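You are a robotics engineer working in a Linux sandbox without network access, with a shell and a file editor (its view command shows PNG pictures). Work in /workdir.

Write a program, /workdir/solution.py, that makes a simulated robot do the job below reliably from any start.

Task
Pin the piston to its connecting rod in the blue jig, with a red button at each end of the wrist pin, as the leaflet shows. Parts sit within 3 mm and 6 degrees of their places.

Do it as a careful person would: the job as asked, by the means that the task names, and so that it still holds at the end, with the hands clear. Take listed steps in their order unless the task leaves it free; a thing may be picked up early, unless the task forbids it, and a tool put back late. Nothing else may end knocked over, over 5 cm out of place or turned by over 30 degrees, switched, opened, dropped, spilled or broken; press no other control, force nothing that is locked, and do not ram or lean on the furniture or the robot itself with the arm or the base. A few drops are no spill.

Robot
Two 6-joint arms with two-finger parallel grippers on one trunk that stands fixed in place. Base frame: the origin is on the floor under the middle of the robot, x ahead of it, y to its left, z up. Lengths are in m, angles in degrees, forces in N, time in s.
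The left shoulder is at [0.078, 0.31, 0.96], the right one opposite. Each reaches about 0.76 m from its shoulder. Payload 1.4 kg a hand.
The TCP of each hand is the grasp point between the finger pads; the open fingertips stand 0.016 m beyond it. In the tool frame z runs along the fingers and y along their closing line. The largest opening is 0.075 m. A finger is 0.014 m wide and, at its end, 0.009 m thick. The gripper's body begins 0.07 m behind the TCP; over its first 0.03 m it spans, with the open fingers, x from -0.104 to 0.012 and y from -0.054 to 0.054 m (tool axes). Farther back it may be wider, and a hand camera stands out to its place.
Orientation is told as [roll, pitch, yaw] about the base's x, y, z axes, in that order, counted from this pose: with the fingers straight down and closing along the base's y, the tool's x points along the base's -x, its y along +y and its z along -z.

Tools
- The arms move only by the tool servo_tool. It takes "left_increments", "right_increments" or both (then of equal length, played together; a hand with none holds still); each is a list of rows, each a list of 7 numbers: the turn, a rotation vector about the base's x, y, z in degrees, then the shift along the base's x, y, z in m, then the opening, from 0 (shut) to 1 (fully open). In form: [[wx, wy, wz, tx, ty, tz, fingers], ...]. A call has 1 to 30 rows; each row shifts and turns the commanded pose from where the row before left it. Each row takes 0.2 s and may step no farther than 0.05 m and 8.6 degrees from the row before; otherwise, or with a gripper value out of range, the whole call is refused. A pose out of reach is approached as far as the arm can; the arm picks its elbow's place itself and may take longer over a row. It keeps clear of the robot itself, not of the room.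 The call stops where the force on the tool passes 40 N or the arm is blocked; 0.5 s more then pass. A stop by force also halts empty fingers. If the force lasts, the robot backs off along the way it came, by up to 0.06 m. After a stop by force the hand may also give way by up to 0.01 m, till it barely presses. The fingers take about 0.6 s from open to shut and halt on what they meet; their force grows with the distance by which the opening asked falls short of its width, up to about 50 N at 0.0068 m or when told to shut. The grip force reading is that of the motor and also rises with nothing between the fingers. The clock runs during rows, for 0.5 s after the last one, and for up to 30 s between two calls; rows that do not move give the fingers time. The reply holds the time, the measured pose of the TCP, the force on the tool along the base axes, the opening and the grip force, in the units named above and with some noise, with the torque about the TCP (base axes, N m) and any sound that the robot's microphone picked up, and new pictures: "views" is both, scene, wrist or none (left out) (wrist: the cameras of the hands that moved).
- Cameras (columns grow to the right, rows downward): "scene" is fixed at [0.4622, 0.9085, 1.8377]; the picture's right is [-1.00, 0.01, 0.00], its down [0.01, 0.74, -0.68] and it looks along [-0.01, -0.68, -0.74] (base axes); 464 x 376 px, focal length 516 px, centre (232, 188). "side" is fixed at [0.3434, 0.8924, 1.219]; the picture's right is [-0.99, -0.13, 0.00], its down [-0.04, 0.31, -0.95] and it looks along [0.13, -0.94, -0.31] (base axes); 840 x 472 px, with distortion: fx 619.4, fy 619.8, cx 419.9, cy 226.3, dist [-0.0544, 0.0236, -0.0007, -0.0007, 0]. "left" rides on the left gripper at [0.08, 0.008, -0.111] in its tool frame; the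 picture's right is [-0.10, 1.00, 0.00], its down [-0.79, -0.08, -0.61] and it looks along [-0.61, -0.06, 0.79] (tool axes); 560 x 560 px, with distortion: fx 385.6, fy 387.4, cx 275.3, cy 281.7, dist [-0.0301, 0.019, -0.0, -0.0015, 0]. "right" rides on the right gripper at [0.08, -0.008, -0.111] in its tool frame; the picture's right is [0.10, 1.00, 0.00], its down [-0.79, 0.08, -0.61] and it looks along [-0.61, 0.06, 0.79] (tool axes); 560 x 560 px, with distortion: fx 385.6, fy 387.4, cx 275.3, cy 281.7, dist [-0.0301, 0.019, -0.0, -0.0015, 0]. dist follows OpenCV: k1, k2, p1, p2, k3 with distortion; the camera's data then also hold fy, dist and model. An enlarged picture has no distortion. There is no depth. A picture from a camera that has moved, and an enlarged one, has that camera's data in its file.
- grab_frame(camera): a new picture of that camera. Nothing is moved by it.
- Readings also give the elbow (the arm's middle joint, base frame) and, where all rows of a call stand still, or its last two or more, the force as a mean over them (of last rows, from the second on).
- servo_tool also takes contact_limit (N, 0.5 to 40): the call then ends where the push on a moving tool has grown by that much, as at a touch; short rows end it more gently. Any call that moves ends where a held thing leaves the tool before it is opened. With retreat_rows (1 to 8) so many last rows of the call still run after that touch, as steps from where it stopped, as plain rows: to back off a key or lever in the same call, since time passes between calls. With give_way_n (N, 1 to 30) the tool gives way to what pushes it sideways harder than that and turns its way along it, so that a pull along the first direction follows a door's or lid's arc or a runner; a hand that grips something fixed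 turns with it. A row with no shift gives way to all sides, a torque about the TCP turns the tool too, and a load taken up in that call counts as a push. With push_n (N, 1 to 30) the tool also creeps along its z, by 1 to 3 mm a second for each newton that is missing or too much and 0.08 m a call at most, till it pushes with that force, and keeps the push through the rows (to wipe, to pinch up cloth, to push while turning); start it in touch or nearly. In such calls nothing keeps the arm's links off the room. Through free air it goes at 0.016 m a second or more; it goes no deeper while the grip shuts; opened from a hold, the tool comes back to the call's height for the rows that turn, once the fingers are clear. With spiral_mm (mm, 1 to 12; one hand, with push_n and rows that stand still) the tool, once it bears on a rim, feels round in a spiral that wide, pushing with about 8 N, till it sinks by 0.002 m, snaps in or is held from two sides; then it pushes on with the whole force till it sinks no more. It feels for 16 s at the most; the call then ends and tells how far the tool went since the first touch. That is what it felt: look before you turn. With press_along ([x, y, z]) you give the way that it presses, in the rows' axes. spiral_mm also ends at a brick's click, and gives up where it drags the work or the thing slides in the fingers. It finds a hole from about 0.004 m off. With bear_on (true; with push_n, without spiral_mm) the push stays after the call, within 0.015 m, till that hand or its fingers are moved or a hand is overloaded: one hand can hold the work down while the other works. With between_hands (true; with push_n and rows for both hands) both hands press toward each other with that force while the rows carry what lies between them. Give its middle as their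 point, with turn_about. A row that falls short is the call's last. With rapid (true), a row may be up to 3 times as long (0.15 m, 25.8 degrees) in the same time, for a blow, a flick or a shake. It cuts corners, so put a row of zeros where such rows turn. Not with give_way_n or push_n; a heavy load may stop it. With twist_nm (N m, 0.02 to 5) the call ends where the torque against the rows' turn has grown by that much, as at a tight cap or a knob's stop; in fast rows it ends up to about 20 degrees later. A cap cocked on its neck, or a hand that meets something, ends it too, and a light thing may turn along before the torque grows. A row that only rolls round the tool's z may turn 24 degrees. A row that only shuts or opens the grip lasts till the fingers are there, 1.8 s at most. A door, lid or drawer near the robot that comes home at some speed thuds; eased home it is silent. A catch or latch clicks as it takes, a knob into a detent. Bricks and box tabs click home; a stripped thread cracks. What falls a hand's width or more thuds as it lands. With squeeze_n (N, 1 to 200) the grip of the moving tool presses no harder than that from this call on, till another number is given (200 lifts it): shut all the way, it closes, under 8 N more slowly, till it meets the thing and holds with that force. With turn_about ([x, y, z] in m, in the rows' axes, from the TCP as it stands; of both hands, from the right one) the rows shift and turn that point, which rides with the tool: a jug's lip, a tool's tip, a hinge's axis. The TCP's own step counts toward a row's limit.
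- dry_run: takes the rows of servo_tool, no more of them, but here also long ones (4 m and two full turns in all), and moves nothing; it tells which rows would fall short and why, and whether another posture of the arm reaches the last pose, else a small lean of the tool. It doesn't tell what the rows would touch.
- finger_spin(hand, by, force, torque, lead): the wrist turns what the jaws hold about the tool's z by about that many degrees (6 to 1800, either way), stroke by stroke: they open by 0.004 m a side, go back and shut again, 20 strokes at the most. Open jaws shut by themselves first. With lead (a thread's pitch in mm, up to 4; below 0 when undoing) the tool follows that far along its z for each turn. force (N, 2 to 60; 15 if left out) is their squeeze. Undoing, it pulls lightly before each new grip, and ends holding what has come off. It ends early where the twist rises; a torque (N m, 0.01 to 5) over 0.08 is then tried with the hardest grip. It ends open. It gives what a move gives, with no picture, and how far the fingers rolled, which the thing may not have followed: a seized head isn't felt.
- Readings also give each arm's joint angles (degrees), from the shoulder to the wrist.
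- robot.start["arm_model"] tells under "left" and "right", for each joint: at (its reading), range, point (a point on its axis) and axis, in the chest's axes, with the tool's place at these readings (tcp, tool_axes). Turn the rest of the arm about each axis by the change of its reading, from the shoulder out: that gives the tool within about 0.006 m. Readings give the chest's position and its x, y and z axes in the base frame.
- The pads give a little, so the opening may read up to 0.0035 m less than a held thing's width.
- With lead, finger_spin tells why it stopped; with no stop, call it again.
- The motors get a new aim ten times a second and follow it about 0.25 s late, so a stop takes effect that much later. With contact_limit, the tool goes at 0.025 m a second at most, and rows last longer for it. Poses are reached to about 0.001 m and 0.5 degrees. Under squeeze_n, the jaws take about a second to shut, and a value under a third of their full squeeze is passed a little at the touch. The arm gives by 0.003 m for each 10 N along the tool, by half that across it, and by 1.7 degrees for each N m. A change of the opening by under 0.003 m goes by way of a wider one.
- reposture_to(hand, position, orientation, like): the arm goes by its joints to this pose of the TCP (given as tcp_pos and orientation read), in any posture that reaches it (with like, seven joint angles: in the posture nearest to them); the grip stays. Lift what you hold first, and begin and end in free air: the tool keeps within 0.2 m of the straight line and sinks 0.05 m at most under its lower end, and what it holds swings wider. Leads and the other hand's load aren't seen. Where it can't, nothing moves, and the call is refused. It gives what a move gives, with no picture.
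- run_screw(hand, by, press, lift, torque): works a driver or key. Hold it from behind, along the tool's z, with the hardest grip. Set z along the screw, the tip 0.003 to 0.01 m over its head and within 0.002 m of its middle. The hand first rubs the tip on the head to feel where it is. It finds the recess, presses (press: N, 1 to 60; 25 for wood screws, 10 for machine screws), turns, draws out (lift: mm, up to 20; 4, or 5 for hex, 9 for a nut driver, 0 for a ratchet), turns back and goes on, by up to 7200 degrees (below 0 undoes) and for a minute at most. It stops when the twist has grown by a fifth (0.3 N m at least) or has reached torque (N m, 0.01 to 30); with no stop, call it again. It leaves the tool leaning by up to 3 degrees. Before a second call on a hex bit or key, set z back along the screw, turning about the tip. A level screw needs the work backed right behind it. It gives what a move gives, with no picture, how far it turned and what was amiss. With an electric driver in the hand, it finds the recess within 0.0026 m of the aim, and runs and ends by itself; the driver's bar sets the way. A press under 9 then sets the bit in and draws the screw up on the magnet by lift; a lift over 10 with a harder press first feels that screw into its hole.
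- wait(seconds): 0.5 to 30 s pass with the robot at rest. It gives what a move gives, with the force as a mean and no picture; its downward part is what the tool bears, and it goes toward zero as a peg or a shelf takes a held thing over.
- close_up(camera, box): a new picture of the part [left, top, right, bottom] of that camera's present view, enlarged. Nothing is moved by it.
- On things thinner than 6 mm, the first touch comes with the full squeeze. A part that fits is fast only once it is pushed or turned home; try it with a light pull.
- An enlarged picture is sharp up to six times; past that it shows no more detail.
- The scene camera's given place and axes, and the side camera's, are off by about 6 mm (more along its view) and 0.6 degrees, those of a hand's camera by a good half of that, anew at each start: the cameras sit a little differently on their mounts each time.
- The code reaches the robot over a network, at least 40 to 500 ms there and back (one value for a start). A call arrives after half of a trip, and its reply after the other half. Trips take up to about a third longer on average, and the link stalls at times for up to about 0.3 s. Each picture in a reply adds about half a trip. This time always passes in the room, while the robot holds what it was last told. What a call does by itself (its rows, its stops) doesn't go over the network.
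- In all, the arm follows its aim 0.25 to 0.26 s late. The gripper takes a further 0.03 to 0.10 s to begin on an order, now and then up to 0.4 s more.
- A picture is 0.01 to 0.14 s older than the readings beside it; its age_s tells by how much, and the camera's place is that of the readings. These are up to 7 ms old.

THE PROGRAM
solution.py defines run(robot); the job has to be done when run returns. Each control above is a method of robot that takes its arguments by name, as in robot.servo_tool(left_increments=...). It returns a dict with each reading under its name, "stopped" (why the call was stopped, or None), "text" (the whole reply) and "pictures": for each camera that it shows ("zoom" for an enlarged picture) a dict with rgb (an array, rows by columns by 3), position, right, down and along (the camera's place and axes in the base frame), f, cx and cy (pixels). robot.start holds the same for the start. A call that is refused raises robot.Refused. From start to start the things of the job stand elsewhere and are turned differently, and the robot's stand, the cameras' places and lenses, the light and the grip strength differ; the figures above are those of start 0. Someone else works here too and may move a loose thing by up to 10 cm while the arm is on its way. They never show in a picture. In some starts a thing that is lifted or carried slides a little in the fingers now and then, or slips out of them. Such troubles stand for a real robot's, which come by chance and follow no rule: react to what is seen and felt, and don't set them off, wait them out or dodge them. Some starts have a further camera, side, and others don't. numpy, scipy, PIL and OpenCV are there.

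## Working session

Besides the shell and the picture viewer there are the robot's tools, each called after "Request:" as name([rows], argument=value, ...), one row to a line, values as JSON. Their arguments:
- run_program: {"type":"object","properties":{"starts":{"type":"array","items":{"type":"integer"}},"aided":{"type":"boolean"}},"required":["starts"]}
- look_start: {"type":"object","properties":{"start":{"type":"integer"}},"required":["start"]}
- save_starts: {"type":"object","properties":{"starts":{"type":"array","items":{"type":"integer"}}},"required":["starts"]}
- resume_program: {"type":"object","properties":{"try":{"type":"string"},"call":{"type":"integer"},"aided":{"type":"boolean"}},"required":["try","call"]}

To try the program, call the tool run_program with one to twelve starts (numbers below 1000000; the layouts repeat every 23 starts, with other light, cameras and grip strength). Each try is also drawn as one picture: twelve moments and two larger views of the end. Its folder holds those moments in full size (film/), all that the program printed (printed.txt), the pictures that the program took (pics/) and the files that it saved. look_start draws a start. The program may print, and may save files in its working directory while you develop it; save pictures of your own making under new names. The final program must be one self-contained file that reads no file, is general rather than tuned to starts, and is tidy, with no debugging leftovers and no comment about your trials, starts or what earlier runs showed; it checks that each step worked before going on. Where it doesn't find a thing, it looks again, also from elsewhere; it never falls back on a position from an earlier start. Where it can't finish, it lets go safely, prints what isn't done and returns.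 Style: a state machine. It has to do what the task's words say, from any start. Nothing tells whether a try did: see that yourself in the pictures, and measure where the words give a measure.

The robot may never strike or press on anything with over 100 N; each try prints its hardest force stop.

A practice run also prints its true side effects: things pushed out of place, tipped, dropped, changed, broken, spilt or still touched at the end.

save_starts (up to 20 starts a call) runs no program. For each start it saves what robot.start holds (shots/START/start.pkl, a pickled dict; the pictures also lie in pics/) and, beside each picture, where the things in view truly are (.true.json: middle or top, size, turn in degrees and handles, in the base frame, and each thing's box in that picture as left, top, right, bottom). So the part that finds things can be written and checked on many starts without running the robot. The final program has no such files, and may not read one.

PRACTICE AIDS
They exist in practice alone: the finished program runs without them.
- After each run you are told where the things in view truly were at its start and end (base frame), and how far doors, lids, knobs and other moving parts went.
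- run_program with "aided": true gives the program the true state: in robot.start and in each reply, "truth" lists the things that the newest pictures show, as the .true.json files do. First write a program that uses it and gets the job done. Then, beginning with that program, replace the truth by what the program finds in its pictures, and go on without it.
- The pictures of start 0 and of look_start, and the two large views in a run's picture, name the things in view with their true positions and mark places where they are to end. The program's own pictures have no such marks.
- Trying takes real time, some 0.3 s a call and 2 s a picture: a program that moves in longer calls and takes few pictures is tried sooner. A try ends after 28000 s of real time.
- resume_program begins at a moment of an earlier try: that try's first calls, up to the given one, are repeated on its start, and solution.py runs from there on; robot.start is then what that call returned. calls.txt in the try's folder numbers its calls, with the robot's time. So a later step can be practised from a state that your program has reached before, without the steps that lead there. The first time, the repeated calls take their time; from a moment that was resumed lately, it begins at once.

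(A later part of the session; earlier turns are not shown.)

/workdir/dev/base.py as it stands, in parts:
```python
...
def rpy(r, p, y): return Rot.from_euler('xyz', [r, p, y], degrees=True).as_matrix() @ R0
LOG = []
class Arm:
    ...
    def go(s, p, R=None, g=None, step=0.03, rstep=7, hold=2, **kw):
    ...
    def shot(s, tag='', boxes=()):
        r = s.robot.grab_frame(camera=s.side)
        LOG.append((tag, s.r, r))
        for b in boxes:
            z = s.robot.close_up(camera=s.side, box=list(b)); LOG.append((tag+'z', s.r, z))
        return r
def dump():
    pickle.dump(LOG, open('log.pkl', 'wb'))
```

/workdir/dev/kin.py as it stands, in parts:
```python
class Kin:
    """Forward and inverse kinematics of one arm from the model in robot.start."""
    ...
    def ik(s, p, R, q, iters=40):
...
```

```bash
cd /workdir; cat > dev/sheet.py <<'EOF'
import sys, glob
from PIL import Image, ImageDraw
# sheet.py out cols size rot files...
out, cols, size, rot = sys.argv[1], int(sys.argv[2]), int(sys.argv[3]), int(sys.argv[4]); fs=sys.argv[5:]
rows=(len(fs)+cols-1)//cols
W=Image.new('RGB',(size*cols,size*rows))
for i,f in enumerate(fs):
    im=Image.open(f).convert('RGB').rotate(rot); k=size/max(im.size); im=im.resize((int(im.size[0]*k),int(im.size[1]*k)),Image.LANCZOS)
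    ImageDraw.Draw(im).text((3,3),f.split('/')[-1],fill=(255,255,0))
    W.paste(im,(size*(i%cols),size*(i//cols)))
W.save(out)
EOF
d=$(ls -d runs/* | tail -1); echo $d; cat $d/printed.txt; python3 dev/sheet.py pics/a.png 3 560 180 $(ls $d/pics/*.png | grep -v /000_)
```

```text
runs/005_start16
right cmd [ 0.45 -0.25  0.98] err [-7.1 -0.2 -1.6] [0.4 0.8 0.3] [8.5, 3.6, 0.0, 105.0, 37.3, 94.4, 7.0] [-3.3, -0.6, -1.3] 0.0748 None
right cmd [ 0.58 -0.1   1.05] err [-4.4 -2.6  1.5] [0.2 0.4 0.5] [26.6, 23.9, 0.0, 77.0, 22.4, 112.2, 14.2] [-4.1, -2.3, -1.6] 0.0748 None
right cmd [ 0.58 -0.1   1.05] err [-4.3 -2.5  1.7] [0.2 0.6 0.4] [26.6, 23.9, 0.0, 77.0, 22.4, 112.2, 14.2] [-4.1, -1.9, -2.6] 0.0748 None
right cmd [ 0.58 -0.1   1.05] err [-4.2 -2.3  1.9] [0.2 0.6 0.4] [26.6, 23.9, 0.0, 76.9, 22.4, 112.3, 14.2] [-3.3, -2.4, -1.7] 0.0748 None
right cmd [ 0.58  -0.099  1.05 ] err [-3.2 -2.1  1.7] [0.3 0.3 0.3] [26.6, 24.1, 0.0, 76.5, 22.4, 112.3, 14.2] [-4.1, -2.6, -1.9] 0.0748 None
right cmd [ 0.58  -0.098  1.05 ] err [-3.3 -2.7  1.8] [0.3 0.3 0.4] [26.7, 24.1, 0.0, 76.5, 22.4, 112.3, 14.2] [-3.7, -2.2, -1.6] 0.0748 None
right cmd [ 0.58  -0.097  1.05 ] err [-3.4 -1.3  1.5] [0.2 0.3 0.4] [26.8, 24.3, 0.0, 76.4, 22.4, 112.4, 14.2] [-4.2, -3.0, -2.9] 0.0748 None
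right cmd [ 0.58  -0.096  1.05 ] err [-3.  -0.9  3.1] [0.3 0.  0.5] [27.0, 24.6, 0.0, 76.0, 22.4, 112.6, 14.2] [-4.1, -2.2, -2.1] 0.0748 None
right cmd [ 0.58  -0.095  1.05 ] err [-3.2 -2.   3.2] [ 0.3 -0.   0.4] [27.1, 24.6, 0.0, 75.9, 22.4, 112.7, 14.3] [-4.0, -3.5, -2.2] 0.0748 None
right cmd [ 0.58  -0.094  1.05 ] err [-2.8 -0.7  4.1] [ 0.2 -0.1  0.5] [27.3, 24.6, 0.0, 75.8, 22.4, 112.8, 14.3] [-4.6, -3.4, -2.2] 0.0748 None
right cmd [ 0.58  -0.095  1.05 ] err [-2.6  0.   4.1] [ 0.2 -0.1  0.5] [27.2, 24.6, 0.0, 75.8, 22.4, 112.8, 14.3] [-4.5, -2.4, -1.5] 0.0748 None
right cmd [ 0.58  -0.096  1.05 ] err [-2.7  0.4  4.5] [ 0.2 -0.1  0.4] [27.2, 24.6, 0.0, 75.8, 22.4, 112.8, 14.3] [-3.4, -1.6, -1.6] 0.0748 None
right cmd [ 0.58  -0.097  1.05 ] err [-4.   0.5  3.8] [ 0.3 -0.1  0.4] [27.1, 24.6, 0.0, 75.8, 22.4, 112.8, 14.3] [-2.1, -1.9, -0.9] 0.0748 None
right cmd [ 0.58  -0.098  1.05 ] err [-2.   1.1  3.9] [ 0.3 -0.1  0.4] [27.0, 24.6, 0.0, 75.8, 22.4, 112.8, 14.3] [-2.7, -0.5, -0.9] 0.0748 None
right cmd [ 0.58  -0.099  1.05 ] err [-1.5  1.   4.9] [ 0.3 -0.1  0.3] [26.9, 24.6, 0.0, 75.8, 22.3, 112.8, 14.3] [1.6, 1.9, 1.9] 0.0748 None
right cmd [ 0.58 -0.1   1.05] err [-1.5  0.9  3.1] [ 0.2 -0.1  0. ] [26.8, 24.6, 0.0, 76.0, 22.2, 112.8, 14.2] [0.7, 1.0, 1.9] 0.0748 None
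right cmd [ 0.58  -0.101  1.05 ] err [-1.4  1.4  2.7] [ 0.2 -0.1  0. ] [26.7, 24.6, 0.0, 76.0, 22.2, 112.8, 14.2] [1.6, 0.8, 1.1] 0.0748 None
right cmd [ 0.58  -0.102  1.05 ] err [-1.2  1.4  2.8] [ 0.1 -0.1 -0. ] [26.6, 24.6, 0.0, 76.0, 22.2, 112.8, 14.2] [1.0, 1.7, 1.7] 0.0748 None
right cmd [ 0.58  -0.102  1.051] err [0.  1.6 1.7] [ 0.1 -0.1 -0. ] [26.6, 24.6, 0.0, 76.0, 22.2, 112.7, 14.2] [0.7, 1.3, 0.9] 0.0748 None
right cmd [ 0.58  -0.102  1.052] err [0.  1.6 0.6] [ 0.1 -0.1 -0. ] [26.6, 24.6, 0.0, 76.1, 22.2, 112.7, 14.2] [0.5, 0.8, 1.4] 0.0748 None
right cmd [ 0.58  -0.102  1.053] err [ 0.   1.3 -0.4] [ 0.2  0.2 -0. ] [26.5, 24.6, 0.0, 76.1, 22.2, 112.7, 14.2] [-3.2, -1.1, -2.5] 0.0748 None
right cmd [ 0.58  -0.102  1.054] err [ 0.1  1.3 -0.8] [ 0.1 -0.  -0.2] [26.5, 24.6, 0.0, 76.0, 22.3, 112.7, 14.2] [-2.4, -0.9, -2.2] 0.0748 None
right cmd [ 0.58  -0.102  1.055] err [-1.8  0.8 -2.1] [ 0.2 -0.  -0.2] [26.5, 24.6, 0.0, 75.8, 22.3, 112.7, 14.2] [-3.7, -1.4, -2.2] 0.0748 None
right cmd [ 0.58  -0.102  1.056] err [-0.6  1.3 -1.3] [ 0.2 -0.2  0. ] [26.5, 24.6, 0.0, 75.5, 22.5, 112.7, 14.2] [-3.5, -1.3, -2.7] 0.0748 None
right cmd [ 0.58  -0.102  1.055] err [-0.5  1.3 -0.1] [ 0.2 -0.2 -0.1] [26.5, 24.6, 0.0, 75.5, 22.5, 112.7, 14.2] [-2.1, -1.7, -1.9] 0.0748 None
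right cmd [ 0.58  -0.102  1.054] err [-0.4  1.1  1. ] [ 0.2 -0.2 -0.2] [26.5, 24.6, 0.0, 75.5, 22.5, 112.7, 14.2] [-0.9, 0.3, -1.3] 0.0748 None
right cmd [ 0.58  -0.102  1.053] err [-0.6  1.1  1.4] [ 0.2 -0.1 -0.1] [26.5, 24.6, 0.0, 75.6, 22.5, 112.7, 14.2] [1.0, 1.4, 1.8] 0.0748 None
right cmd [ 0.58  -0.102  1.052] err [-1.   0.   1.2] [ 0.1  0.1 -0.2] [26.5, 24.6, 0.0, 75.8, 22.5, 112.7, 14.2] [1.8, 0.8, 2.1] 0.0748 None
right cmd [ 0.58  -0.102  1.051] err [-1.6  0.  -0.8] [ 0.1  0.3 -0. ] [26.5, 24.6, 0.0, 76.2, 22.4, 112.7, 14.2] [1.0, 1.8, 1.1] 0.0748 None
right cmd [ 0.58  -0.102  1.05 ] err [-1.8  0.6 -0.7] [ 0.1  0.3 -0. ] [26.5, 24.6, 0.0, 76.3, 22.3, 112.7, 14.2] [1.8, 0.6, 1.4] 0.0748 None
right cmd [ 0.58  -0.102  1.049] err [-2.1 -0.1 -0.7] [-0.1  0.5 -0.1] [26.5, 24.6, 0.0, 76.7, 22.1, 112.7, 14.2] [2.3, 0.3, 1.3] 0.0748 None
right cmd [ 0.58  -0.102  1.048] err [-1.   0.9 -2.7] [-0.1  0.5 -0.2] [26.5, 24.6, 0.0, 77.0, 21.8, 112.7, 14.2] [2.1, 1.2, 1.6] 0.0748 None
right cmd [ 0.581 -0.102  1.048] err [-2.   1.  -2.9] [-0.1  0.5 -0.2] [26.5, 24.6, 0.0, 77.0, 21.8, 112.7, 14.2] [0.4, 1.1, 1.0] 0.0748 None
right cmd [ 0.582 -0.102  1.048] err [-1.2 -0.6  2.6] [ 0.2 -0.1 -0.2] [26.5, 24.7, 0.0, 76.3, 21.7, 112.7, 14.2] [-4.9, -2.7, -2.2] 0.0748 None
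right cmd [ 0.583 -0.102  1.048] err [-1.8  0.9  3.9] [ 0.3 -0.2 -0.2] [26.4, 24.9, 0.0, 76.0, 21.7, 112.7, 14.2] [-3.7, -1.2, -2.8] 0.0748 None
right cmd [ 0.584 -0.102  1.048] err [-0.7  1.6  3.9] [ 0.3 -0.4 -0.2] [26.4, 25.2, 0.0, 75.6, 21.7, 112.7, 14.2] [-3.9, -2.2, -3.0] 0.0748 None
right cmd [ 0.585 -0.102  1.048] err [-1.7  0.7  4. ] [ 0.4 -0.5 -0.2] [26.4, 25.4, 0.0, 75.2, 21.6, 112.7, 14.2] [-4.8, -1.3, -2.0] 0.0748 None
right cmd [ 0.586 -0.102  1.048] err [-0.5  2.1  4. ] [ 0.4 -0.6 -0.3] [26.3, 25.6, 0.0, 74.9, 21.6, 112.7, 14.2] [-5.1, -2.2, -1.5] 0.0748 None
right cmd [ 0.585 -0.102  1.048] err [0.6 2.1 4.2] [ 0.4 -0.6 -0.3] [26.3, 25.6, 0.0, 74.8, 21.7, 112.7, 14.2] [-3.5, -1.8, -2.1] 0.0748 None
right cmd [ 0.584 -0.102  1.048] err [-2.3  0.4 -7.4] [-0.3  0.8 -0.3] [26.4, 25.7, 0.0, 76.5, 21.6, 112.7, 14.2] [3.0, 1.4, 1.5] 0.0748 None
right cmd [ 0.583 -0.102  1.048] err [-1.4  0.5 -9.2] [-0.3  1.  -0.2] [26.4, 25.7, 0.0, 76.7, 21.5, 112.7, 14.2] [3.3, 2.0, 1.4] 0.0748 None
right cmd [ 0.582 -0.102  1.048] err [ -2.2   0.1 -11.5] [-0.4  1.2 -0.1] [26.4, 25.6, 0.0, 77.3, 21.3, 112.7, 14.2] [3.9, 2.3, 1.7] 0.0748 None
right cmd [ 0.581 -0.102  1.048] err [ -0.3   0.4 -11.1] [-0.4  1.2  0. ] [26.5, 25.5, 0.0, 77.6, 21.1, 112.7, 14.2] [4.0, 2.1, 0.0] 0.0748 None
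right cmd [ 0.58  -0.102  1.048] err [ -2.2  -0.2 -11.3] [-0.4  1.2  0. ] [26.5, 25.2, 0.0, 77.9, 21.1, 112.7, 14.2] [2.6, 2.8, 0.8] 0.0748 None
right cmd [ 0.579 -0.102  1.048] err [ -1.6   1.  -12.1] [-0.5  1.3 -0.1] [26.6, 25.2, 0.0, 78.0, 21.2, 112.8, 14.2] [4.7, 2.5, 2.1] 0.0748 None
right cmd [ 0.578 -0.102  1.048] err [ -1.3   0.7 -11.8] [-0.4  1.5 -0.1] [26.6, 24.9, 0.0, 78.5, 21.0, 112.8, 14.2] [4.1, 2.0, 1.0] 0.0748 None
right cmd [0.62 0.   1.  ] err [-2.2 -0.1 -0.5] [ 0.4 -0.1  0.5] [34.3, 47.5, 0.0, 50.8, 26.2, 118.7, 18.8] [-7.9, -6.1, -3.6] 0.0748 None
```

View /workdir/pics/a.png

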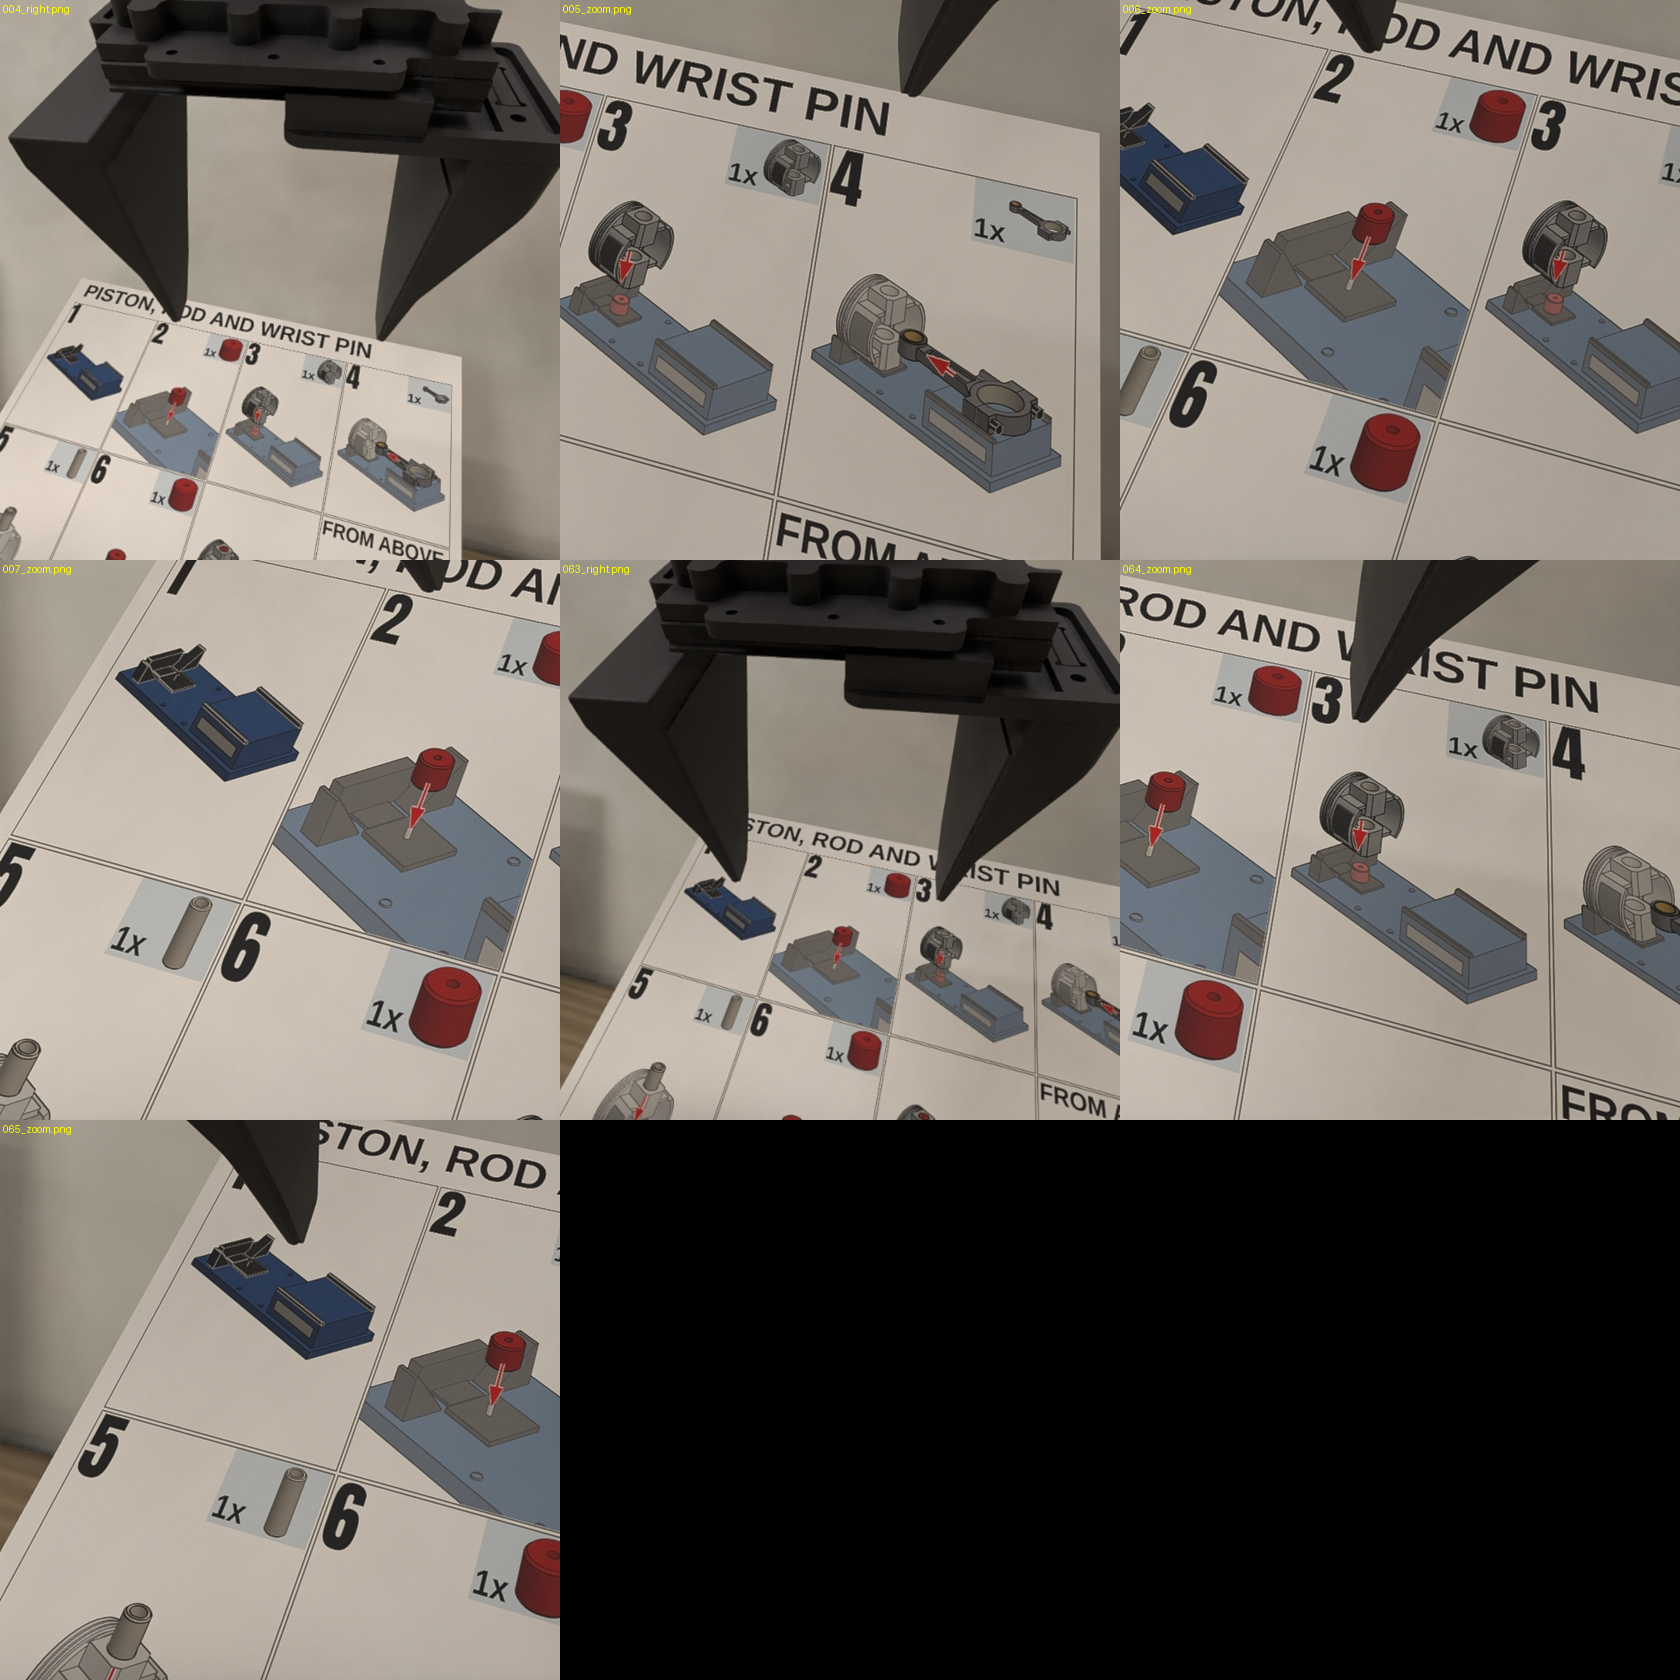

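```bash
cd /workdir; cat > dev/look.py <<'EOF'
CAMP = {'left': np.array([0.08,0.008,-0.111]), 'right': np.array([0.08,-0.008,-0.111])}
def proj(pic, P):
    d = np.atleast_2d(P)-pic['position']; z = d@pic['along']
    return np.c_[pic['cx']+pic['f']*(d@pic['right'])/z, pic['cy']+pic['f']*(d@pic['down'])/z]
def view(A, K, T, head, pitch, dist, rad, off=15, roll=0, tag='', extra=()):
    R = Rot.from_euler('z', head, degrees=True).as_matrix() @ rpy(roll, pitch, 0)
    o = np.radians(off); ray = R @ np.array([-np.sin(o), 0, np.cos(o)])
    p = np.array(T) - dist*ray - R @ CAMP[A.side]
    q, ok = K.ik(p, R, np.radians(np.array(A.r[A.side+'_joint angles'])[K.LIVE]))
    if not ok or q[2] < 0.45 or p[2] < 0.86:
        print('skip', tag, head, pitch, dist, ok, np.round(p,3)); return
    A.go(p, R)
    r = A.shot(tag); pic = r['pictures'][A.side]
    for TT, rr in [(T, rad), *extra]:
        u, v = proj(pic, TT)[0]; h = max(47, pic['f']*rr/np.linalg.norm(TT-pic['position']))
        u = np.clip(u, h, 560-h); v = np.clip(v, h, 560-h)
        z = A.robot.close_up(camera=A.side, box=[int(u-h), int(v-h), int(u+h), int(v+h)]); LOG.append((tag+'z', A.r, z))
def zoom(robot, cam, T, rad, tag=''):
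    pic = robot.start['pictures'][cam]; H, W = pic['rgb'].shape[:2]
    u, v = proj(pic, T)[0]; h = pic['f']*rad/np.linalg.norm(T-pic['position'])
    z = robot.close_up(camera=cam, box=[int(max(0,u-h)), int(max(0,v-h)), int(min(W,u+h)), int(min(H,v+h))]); LOG.append((tag+cam, None, z))
def truth(r, name): return [t for t in r['truth'] if name in t['name']]
EOF
sed -i 's/^        print(s.side, .cmd./        if VERB: print(s.side, "cmd"/; s/^LOG = \[\]/LOG = []; VERB = False/' dev/base.py
cat > dev/e3.py <<'EOF'
def run(robot):
    L, R = Arm(robot,'left'), Arm(robot,'right'); KL, KR = Kin(robot.start,'left'), Kin(robot.start,'right')
    P = np.array(truth(robot.start,'forged')[0]['centre'])
    R.go([0.3,-0.4,0.97], rpy(0,-10,0))
    L.go([0.3,0.4,0.97], rpy(0,-10,0))
    for cam in ('scene','side'): zoom(robot, cam, P, 0.075, 'piston')
    for head, pitch, off in [(0,0,8),(-20,-15,15),(-80,-10,15),(-110,-10,15),(-80,-35,15),(-20,-40,15),(50,-25,15),(80,-10,15),(0,10,5)]:
        view(L, KL, P, head, pitch, 0.25, 0.085, off=off, tag='piston')
    dump()
EOF
cat dev/base.py dev/kin.py dev/look.py dev/e3.py > solution.py
```

```text
(no output)
```

Request:
run_program(starts=[13,9,2], aided=true)

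```text
start 13: the program ran to its end; ended at 30 s after 25 calls; force stops 0; side effects: none; picture: runs/006_start13/film.png
truly, at the start (base frame, m): red pin button middle [0.291, 0.034, 0.739], turned -58.0 degrees; forged piston middle [0.485, 0.189, 0.759], turned 174.0 degrees; bushed connecting rod middle [0.439, -0.256, 0.742], turned 135.0 degrees; steel wrist pin middle [0.436, 0.004, 0.761], turned -46.0 degrees; red pin button middle [0.435, -0.082, 0.739], turned 154.0 degrees; scrap tray middle [0.375, 0.38, 0.744], turned -90.0 degrees; gold pump cover middle [0.475, 0.57, 0.814], turned -90.0 degrees; blue gear housing middle [0.475, 0.57, 0.792], turned -90.0 degrees; black cover nut middle [0.475, 0.616, 0.827], turned -90.0 degrees; rusty gear middle [0.525, 0.42, 0.764], turned -90.0 degrees; gear carton middle [0.525, 0.42, 0.74], turned -90.0 degrees; yellow nut driver middle [0.545, 0.73, 0.804], turned -90.0 degrees; piston leaflet middle [0.738, -0.124, 0.863], turned -91.0 degrees
truly, at the end (base frame, m): red pin button middle [0.291, 0.034, 0.739], turned -58.0 degrees; forged piston middle [0.485, 0.189, 0.759], turned 174.0 degrees; bushed connecting rod middle [0.439, -0.256, 0.742], turned 135.0 degrees; steel wrist pin middle [0.436, 0.004, 0.761], turned -46.0 degrees; red pin button middle [0.435, -0.082, 0.739], turned 154.0 degrees; rusty gear middle [0.525, 0.42, 0.764], turned -90.0 degrees; scrap tray middle [0.375, 0.38, 0.744], turned -90.0 degrees; gear carton middle [0.525, 0.42, 0.74], turned -90.0 degrees; piston leaflet middle [0.738, -0.124, 0.863], turned -91.0 degrees; gold pump cover middle [0.475, 0.57, 0.814], turned -90.0 degrees; blue gear housing middle [0.475, 0.57, 0.792], turned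 -90.0 degrees
skip piston 0 0 0.25 False [0.53  0.181 0.896]
skip piston 0 10 0.25 False [0.566 0.181 0.885]

start 9: the program ran to its end; ended at 28 s after 28 calls; force stops 0; side effects: none; picture: runs/006_start9/film.png
truly, at the start (base frame, m): red pin button middle [0.372, 0.046, 0.739], turned -178.0 degrees; forged piston middle [0.403, 0.24, 0.78], turned -165.0 degrees; bushed connecting rod middle [0.484, -0.242, 0.742], turned -53.0 degrees; steel wrist pin middle [0.377, -0.034, 0.761], turned 110.0 degrees; red pin button middle [0.51, -0.085, 0.739], turned 10.0 degrees; scrap tray middle [0.475, 0.38, 0.744], turned -90.0 degrees
truly, at the end (base frame, m): red pin button middle [0.372, 0.046, 0.739], turned -178.0 degrees; forged piston middle [0.403, 0.24, 0.78], turned -165.0 degrees; bushed connecting rod middle [0.484, -0.242, 0.742], turned -53.0 degrees; steel wrist pin middle [0.377, -0.034, 0.761], turned 110.0 degrees; red pin button middle [0.51, -0.085, 0.739], turned 10.0 degrees; scrap tray middle [0.475, 0.38, 0.744], turned -90.0 degrees; rusty gear middle [0.625, 0.42, 0.764], turned -90.0 degrees; gear carton middle [0.625, 0.42, 0.74], turned -90.0 degrees; black cover nut middle [0.557, 0.527, 0.827], turned -90.0 degrees; black cover nut middle [0.592, 0.527, 0.827], turned -90.0 degrees; gold pump cover middle [0.575, 0.571, 0.814], turned -90.0 degrees; blue gear housing middle [0.575, 0.571, 0.792], turned -90.0 degrees; black cover nut middle [0.575, 0.616, 0.827], turned -90.0 degrees
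skip piston 0 10 0.25 False [0.484 0.232 0.906]

start 2: the program ran to its end; ended at 34 s after 28 calls; force stops 0; side effects: none; picture: runs/006_start2/film.png
truly, at the start (base frame, m): red pin button middle [0.409, 0.08, 0.739], turned -90.0 degrees; forged piston middle [0.439, 0.295, 0.781], turned 23.0 degrees; bushed connecting rod middle [0.537, -0.305, 0.742], turned -43.0 degrees; steel wrist pin middle [0.561, 0.122, 0.761], turned 3.0 degrees; red pin button middle [0.448, -0.077, 0.743], turned -38.0 degrees; scrap tray middle [0.475, 0.392, 0.744], turned -93.0 degrees
truly, at the end (base frame, m): red pin button middle [0.409, 0.08, 0.739], turned -90.0 degrees; forged piston middle [0.439, 0.295, 0.781], turned 23.0 degrees; bushed connecting rod middle [0.537, -0.305, 0.742], turned -43.0 degrees; steel wrist pin middle [0.561, 0.122, 0.761], turned 3.0 degrees; red pin button middle [0.448, -0.077, 0.743], turned -38.0 degrees; scrap tray middle [0.475, 0.392, 0.744], turned -93.0 degrees; rusty gear middle [0.625, 0.42, 0.764], turned -90.0 degrees; black cover nut middle [0.557, 0.527, 0.827], turned -90.0 degrees; gear carton middle [0.625, 0.42, 0.74], turned -90.0 degrees; black cover nut middle [0.592, 0.527, 0.827], turned -90.0 degrees; gold pump cover middle [0.575, 0.57, 0.814], turned -90.0 degrees; blue gear housing middle [0.575, 0.57, 0.792], turned -90.0 degrees; black cover nut middle [0.575, 0.616, 0.827], turned -90.0 degrees
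skip piston 0 10 0.25 False [0.52  0.287 0.907]
```

```bash
cd /workdir; ls -la --time-style=full-iso runs/*/log.pkl | tail -3; for s in 13 9 2; do d=$(ls -d runs/*_start$s | tail -1); python3 dev/sheet.py pics/p$s.png 4 480 0 $(ls $d/pics/*zoom.png); done
```

```text
-rw-r--r-- 1 agent agent 14949700 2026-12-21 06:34:37.735074384 +0000 runs/006_start13/log.pkl
-rw-r--r-- 1 agent agent 16848880 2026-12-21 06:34:39.619074384 +0000 runs/006_start2/log.pkl
-rw-r--r-- 1 agent agent 16847995 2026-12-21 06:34:37.691074384 +0000 runs/006_start9/log.pkl
```

View /workdir/pics/p13.png

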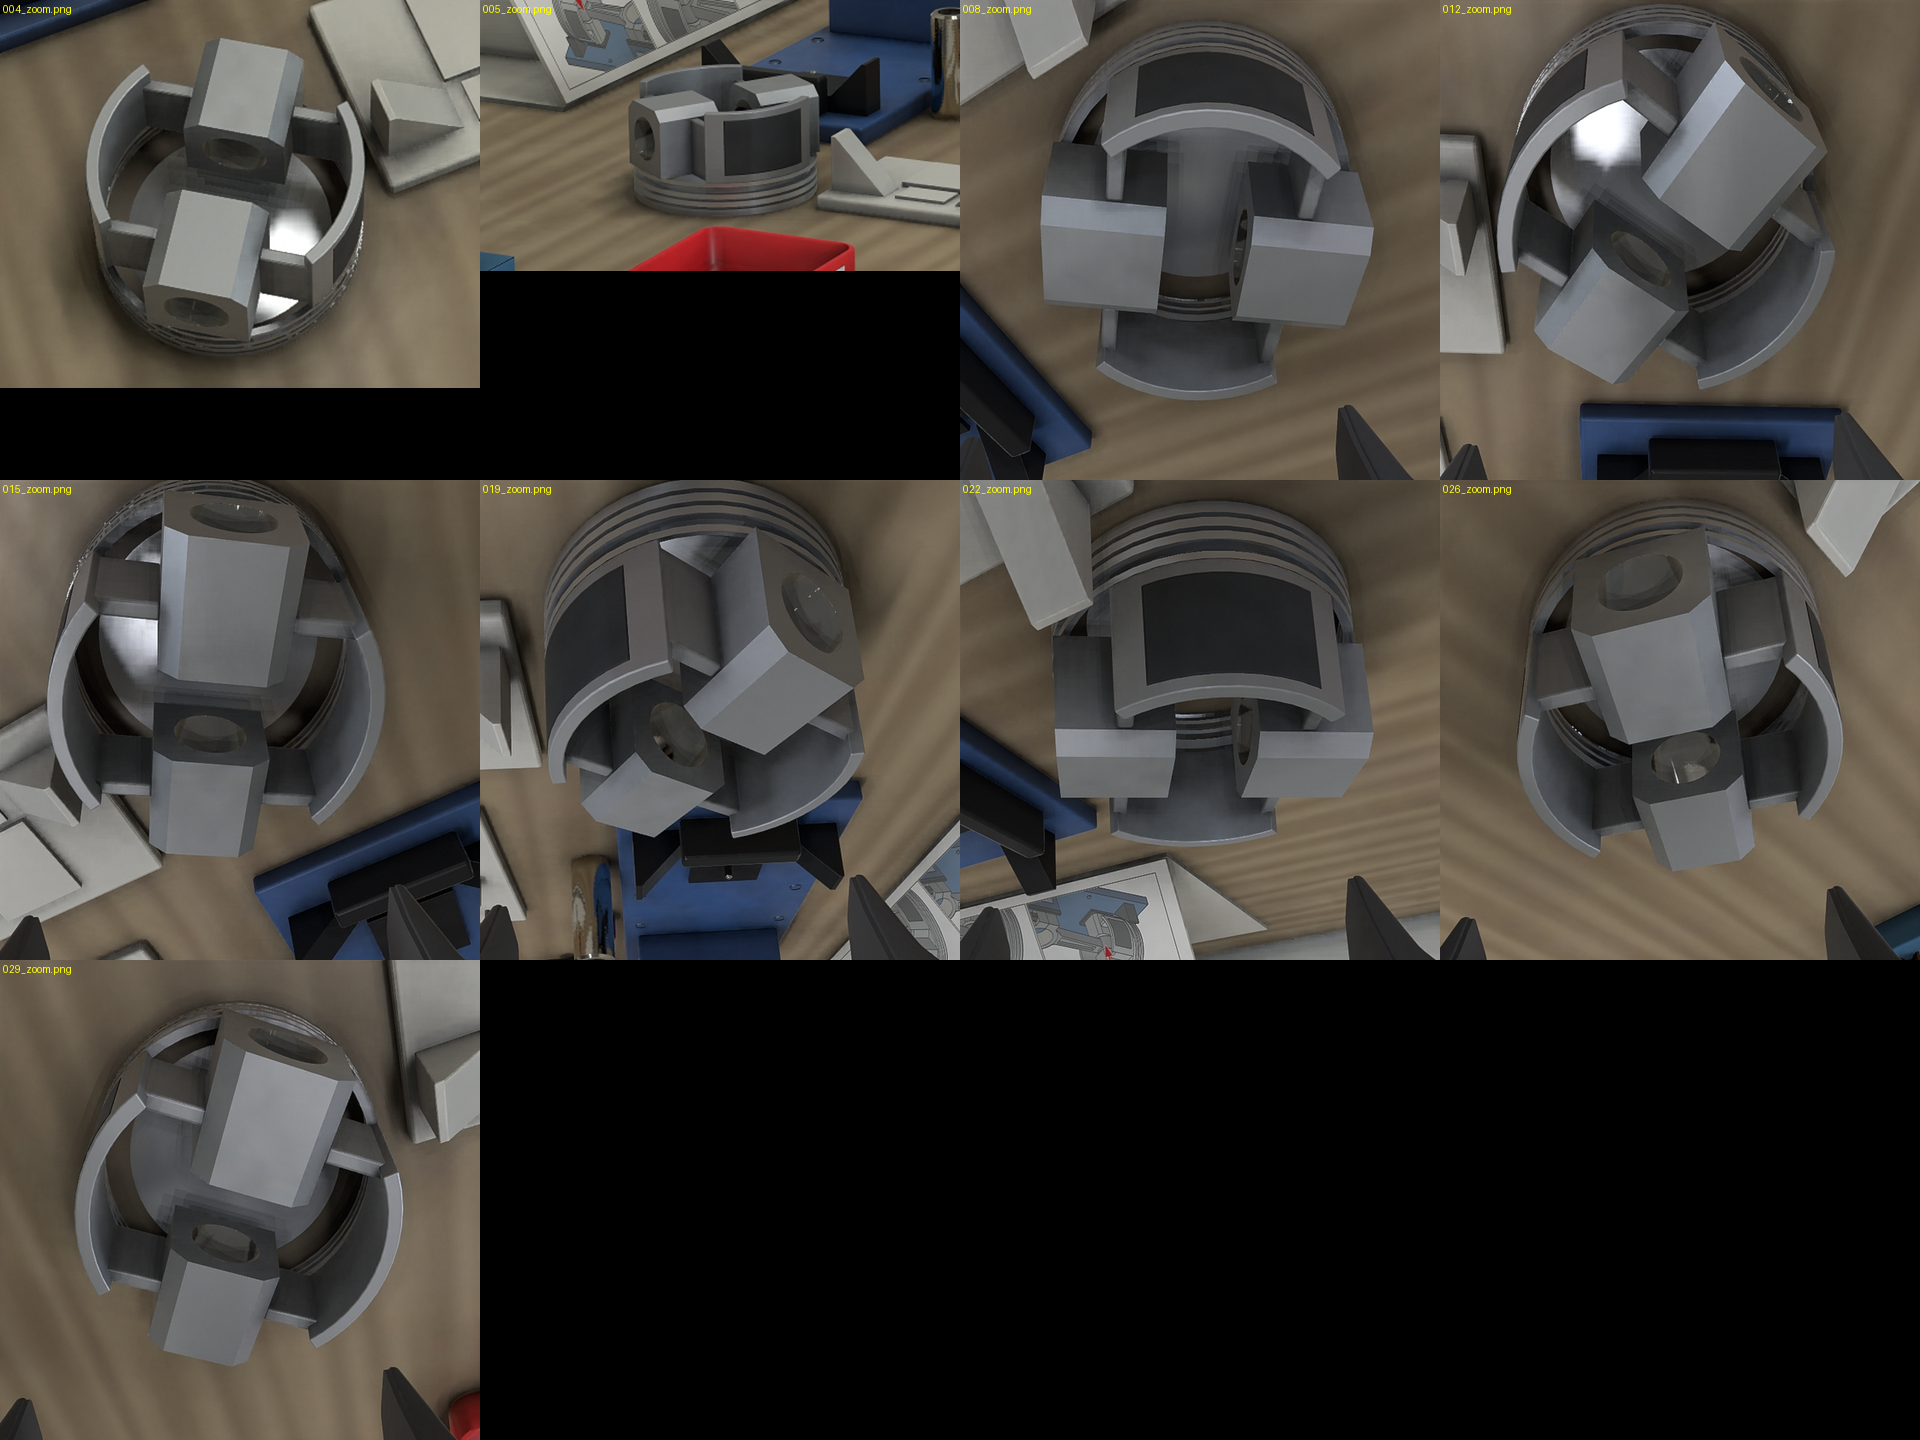

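View /workdir/pics/p9.png

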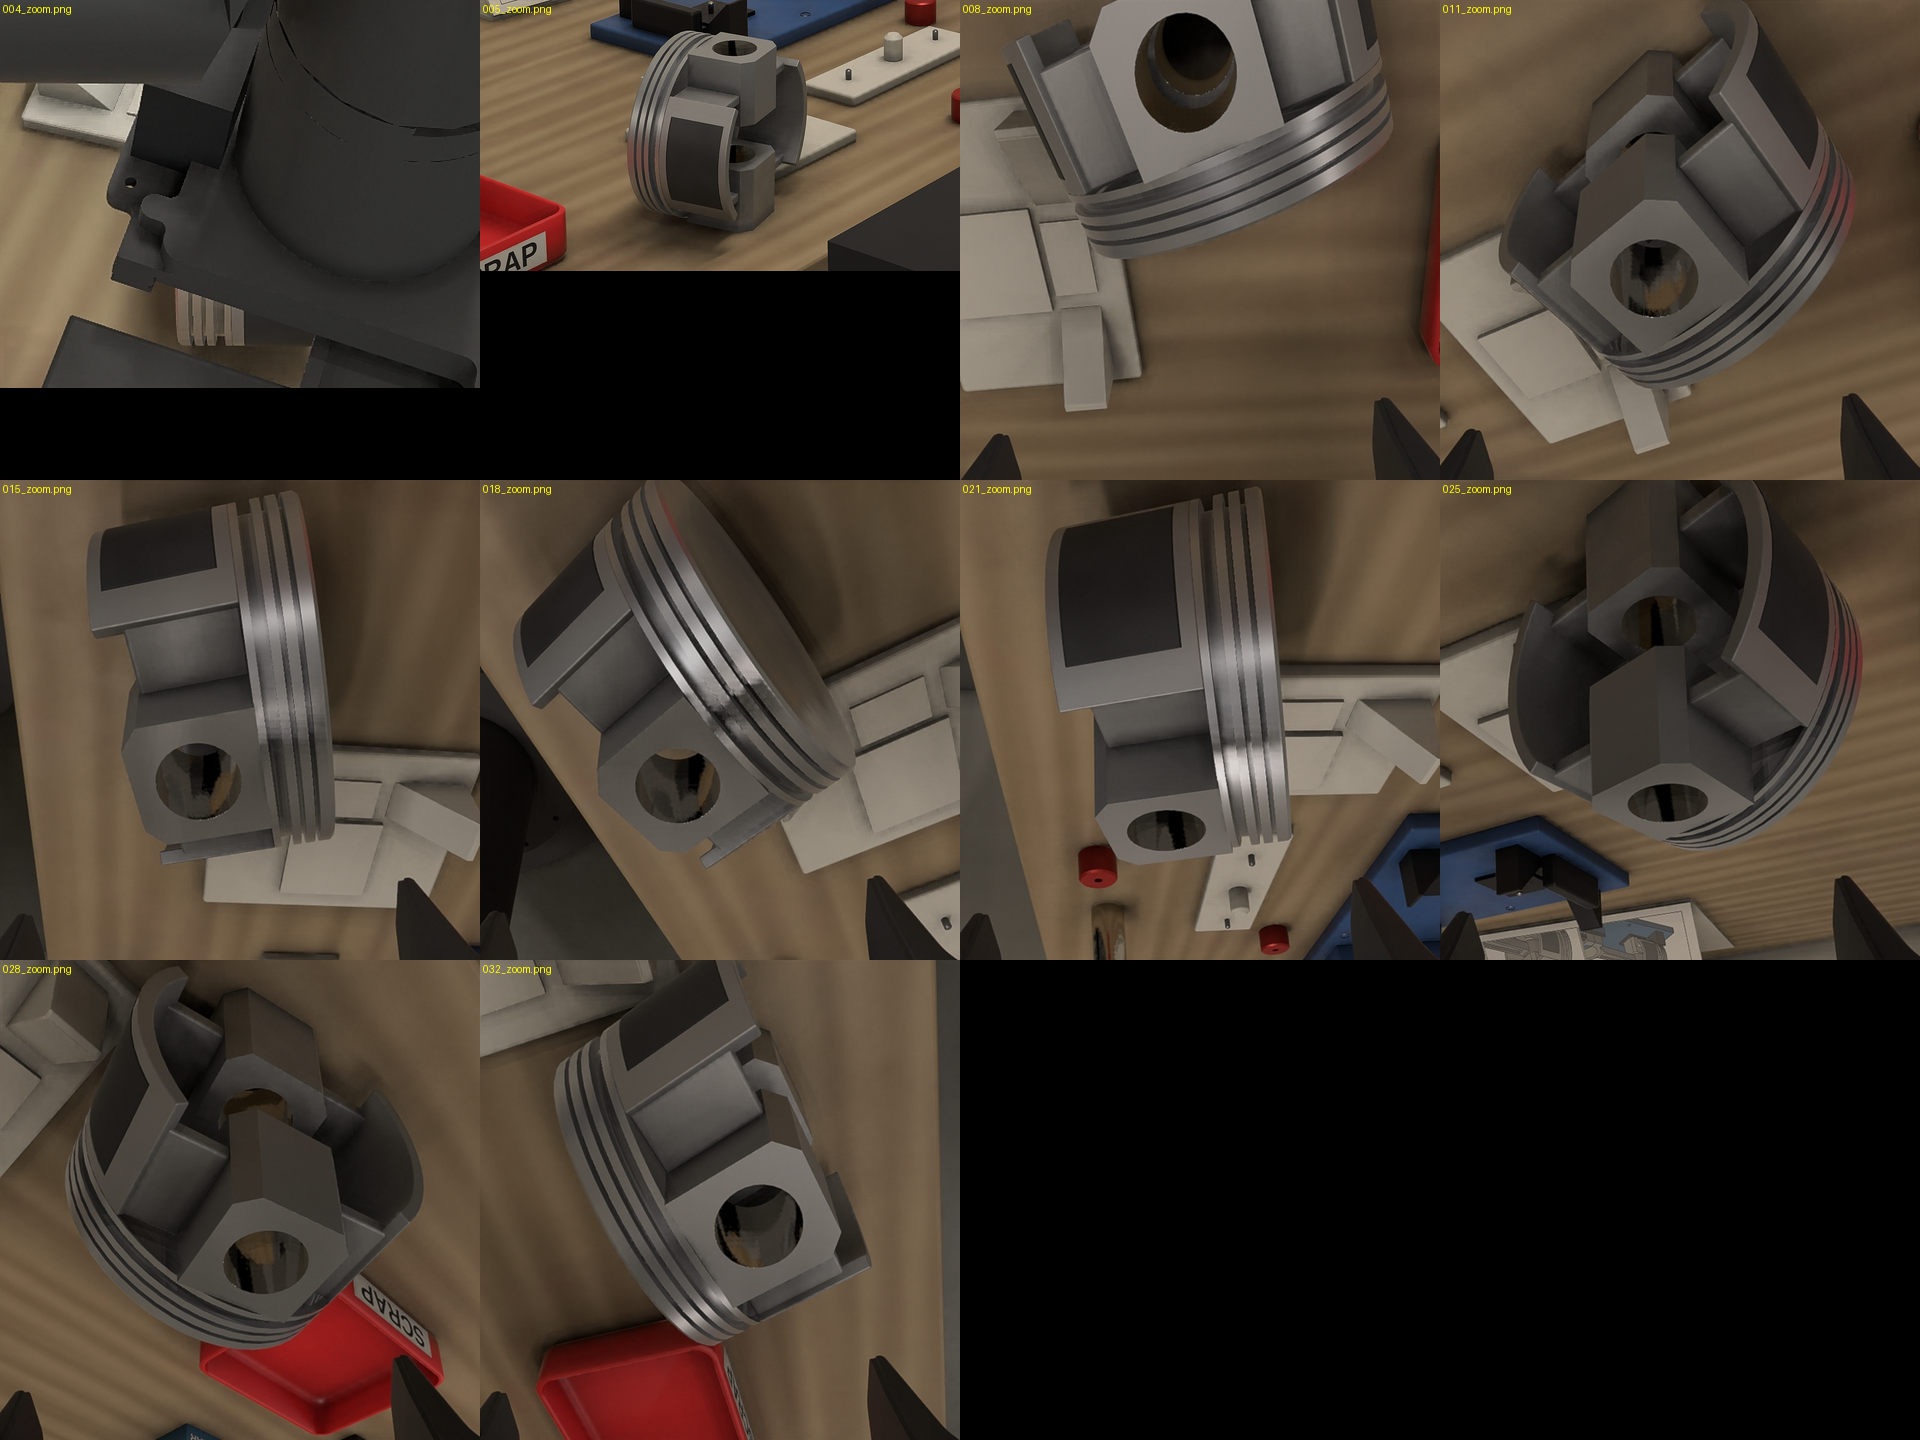

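```bash
df -h /workdir /tmp | cat
```

```text
Filesystem      Size  Used Avail Use% Mounted on
/dev/vda        252G  1.6G   80G   2% /
/dev/vda        252G  1.6G   80G   2% /
```

```bash
cd /workdir; cat > dev/e4.py <<'EOF'
def run(robot):
    L, R = Arm(robot,'left'), Arm(robot,'right'); KL, KR = Kin(robot.start,'left'), Kin(robot.start,'right')
    st = robot.start
    pic = st['pictures']['scene']; rgb = pic['rgb'].astype(float)
    m = (rgb[...,2] > 1.6*rgb[...,0]) & (rgb[...,2] > 1.25*rgb[...,1]) & (rgb[...,2]>50)
    import cv2
    n, lab, stats, cen = cv2.connectedComponentsWithStats(m.astype(np.uint8)); k = 1+np.argmax(stats[1:,4]); v,u = np.nonzero(lab==k)
    d = pic['along'] + ((u-pic['cx'])/pic['f'])[:,None]*pic['right'] + ((v-pic['cy'])/pic['f'])[:,None]*pic['down']
    X = pic['position'] + d*((0.745-pic['position'][2])/d[:,2])[:,None]
    top = X[X[:,1] > np.percentile(X[:,1],99)-0.06].mean(0); J = top + [0,-0.035,0.005]; C = top + [0,-0.11,0.02]
    print('jig', J)
    rod = np.array(truth(st,'rod')[0]['centre']); pin = np.array(truth(st,'wrist')[0]['centre']); bs=[np.array(t['centre']) for t in truth(st,'button')]
    R.go([0.3,-0.4,0.97], rpy(0,-10,0))
    L.go([0.3,0.4,0.97], rpy(0,-10,0))
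    for cam in ('scene','side'): zoom(robot, cam, C, 0.17, 'jig'); zoom(robot, cam, J, 0.07, 'peg')
    for head, pitch, off in [(-30,-20,15),(-75,-20,25),(-70,-40,20),(-10,-40,15),(20,-25,20)]:
        view(L, KL, J, head, pitch, 0.24, 0.065, off=off, tag='jig', extra=[(J,0.015)])
    view(L, KL, J+[-0.11,0.11,0], -30, -10, 0.3, 0.08, tag='cradle')
    view(L, KL, J+[-0.11,0.11,0], -90, -25, 0.3, 0.08, tag='cradle')
    view(L, KL, J+[-0.11,-0.03,0], -30, -20, 0.3, 0.08, tag='strip')
    L.go([0.3,0.4,0.97], rpy(0,-10,0))
    for head, pitch, off in [(30,-20,15),(75,-25,20),(0,-35,15)]:
        view(R, KR, C, head, pitch, 0.33, 0.15, off=off, tag='jig', extra=[(J,0.065)])
    for head, pitch, off in [(0,-5,10),(70,-20,15),(-50,-30,15),(0,-40,15)]:
        view(R, KR, rod, head, pitch, 0.29, 0.11, off=off, tag='rod')
    for head, pitch, off in [(40,-15,15),(40,-40,20)]:
        view(R, KR, pin, head, pitch, 0.24, 0.04, off=off, tag='pin')
        view(R, KR, min(bs,key=lambda b:b[1]), head, pitch, 0.24, 0.025, off=off, tag='button')
    R.go([0.35,-0.25,0.97], rpy(0,-10,0))
    L.go([0.42,0.12,0.95], rpy(0,0,0))
    R.go([0.42,-0.2,1.0], rpy(0,-60,75)); R.shot('grip')
    L.go([0.42,0.12,0.95], rpy(0,0,-90)); R.shot('grip')
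    L.go([0.42,0.12,0.95], rpy(0,0,-90), g=0, hold=6); R.shot('grip'); L.shot('self')
    L.go([0.42,0.12,0.95], rpy(0,0,-90), g=0.3, hold=6);  L.shot('self')
    dump()
EOF
cat dev/base.py dev/kin.py dev/look.py dev/e4.py > solution.py
```

```text
(no output)
```

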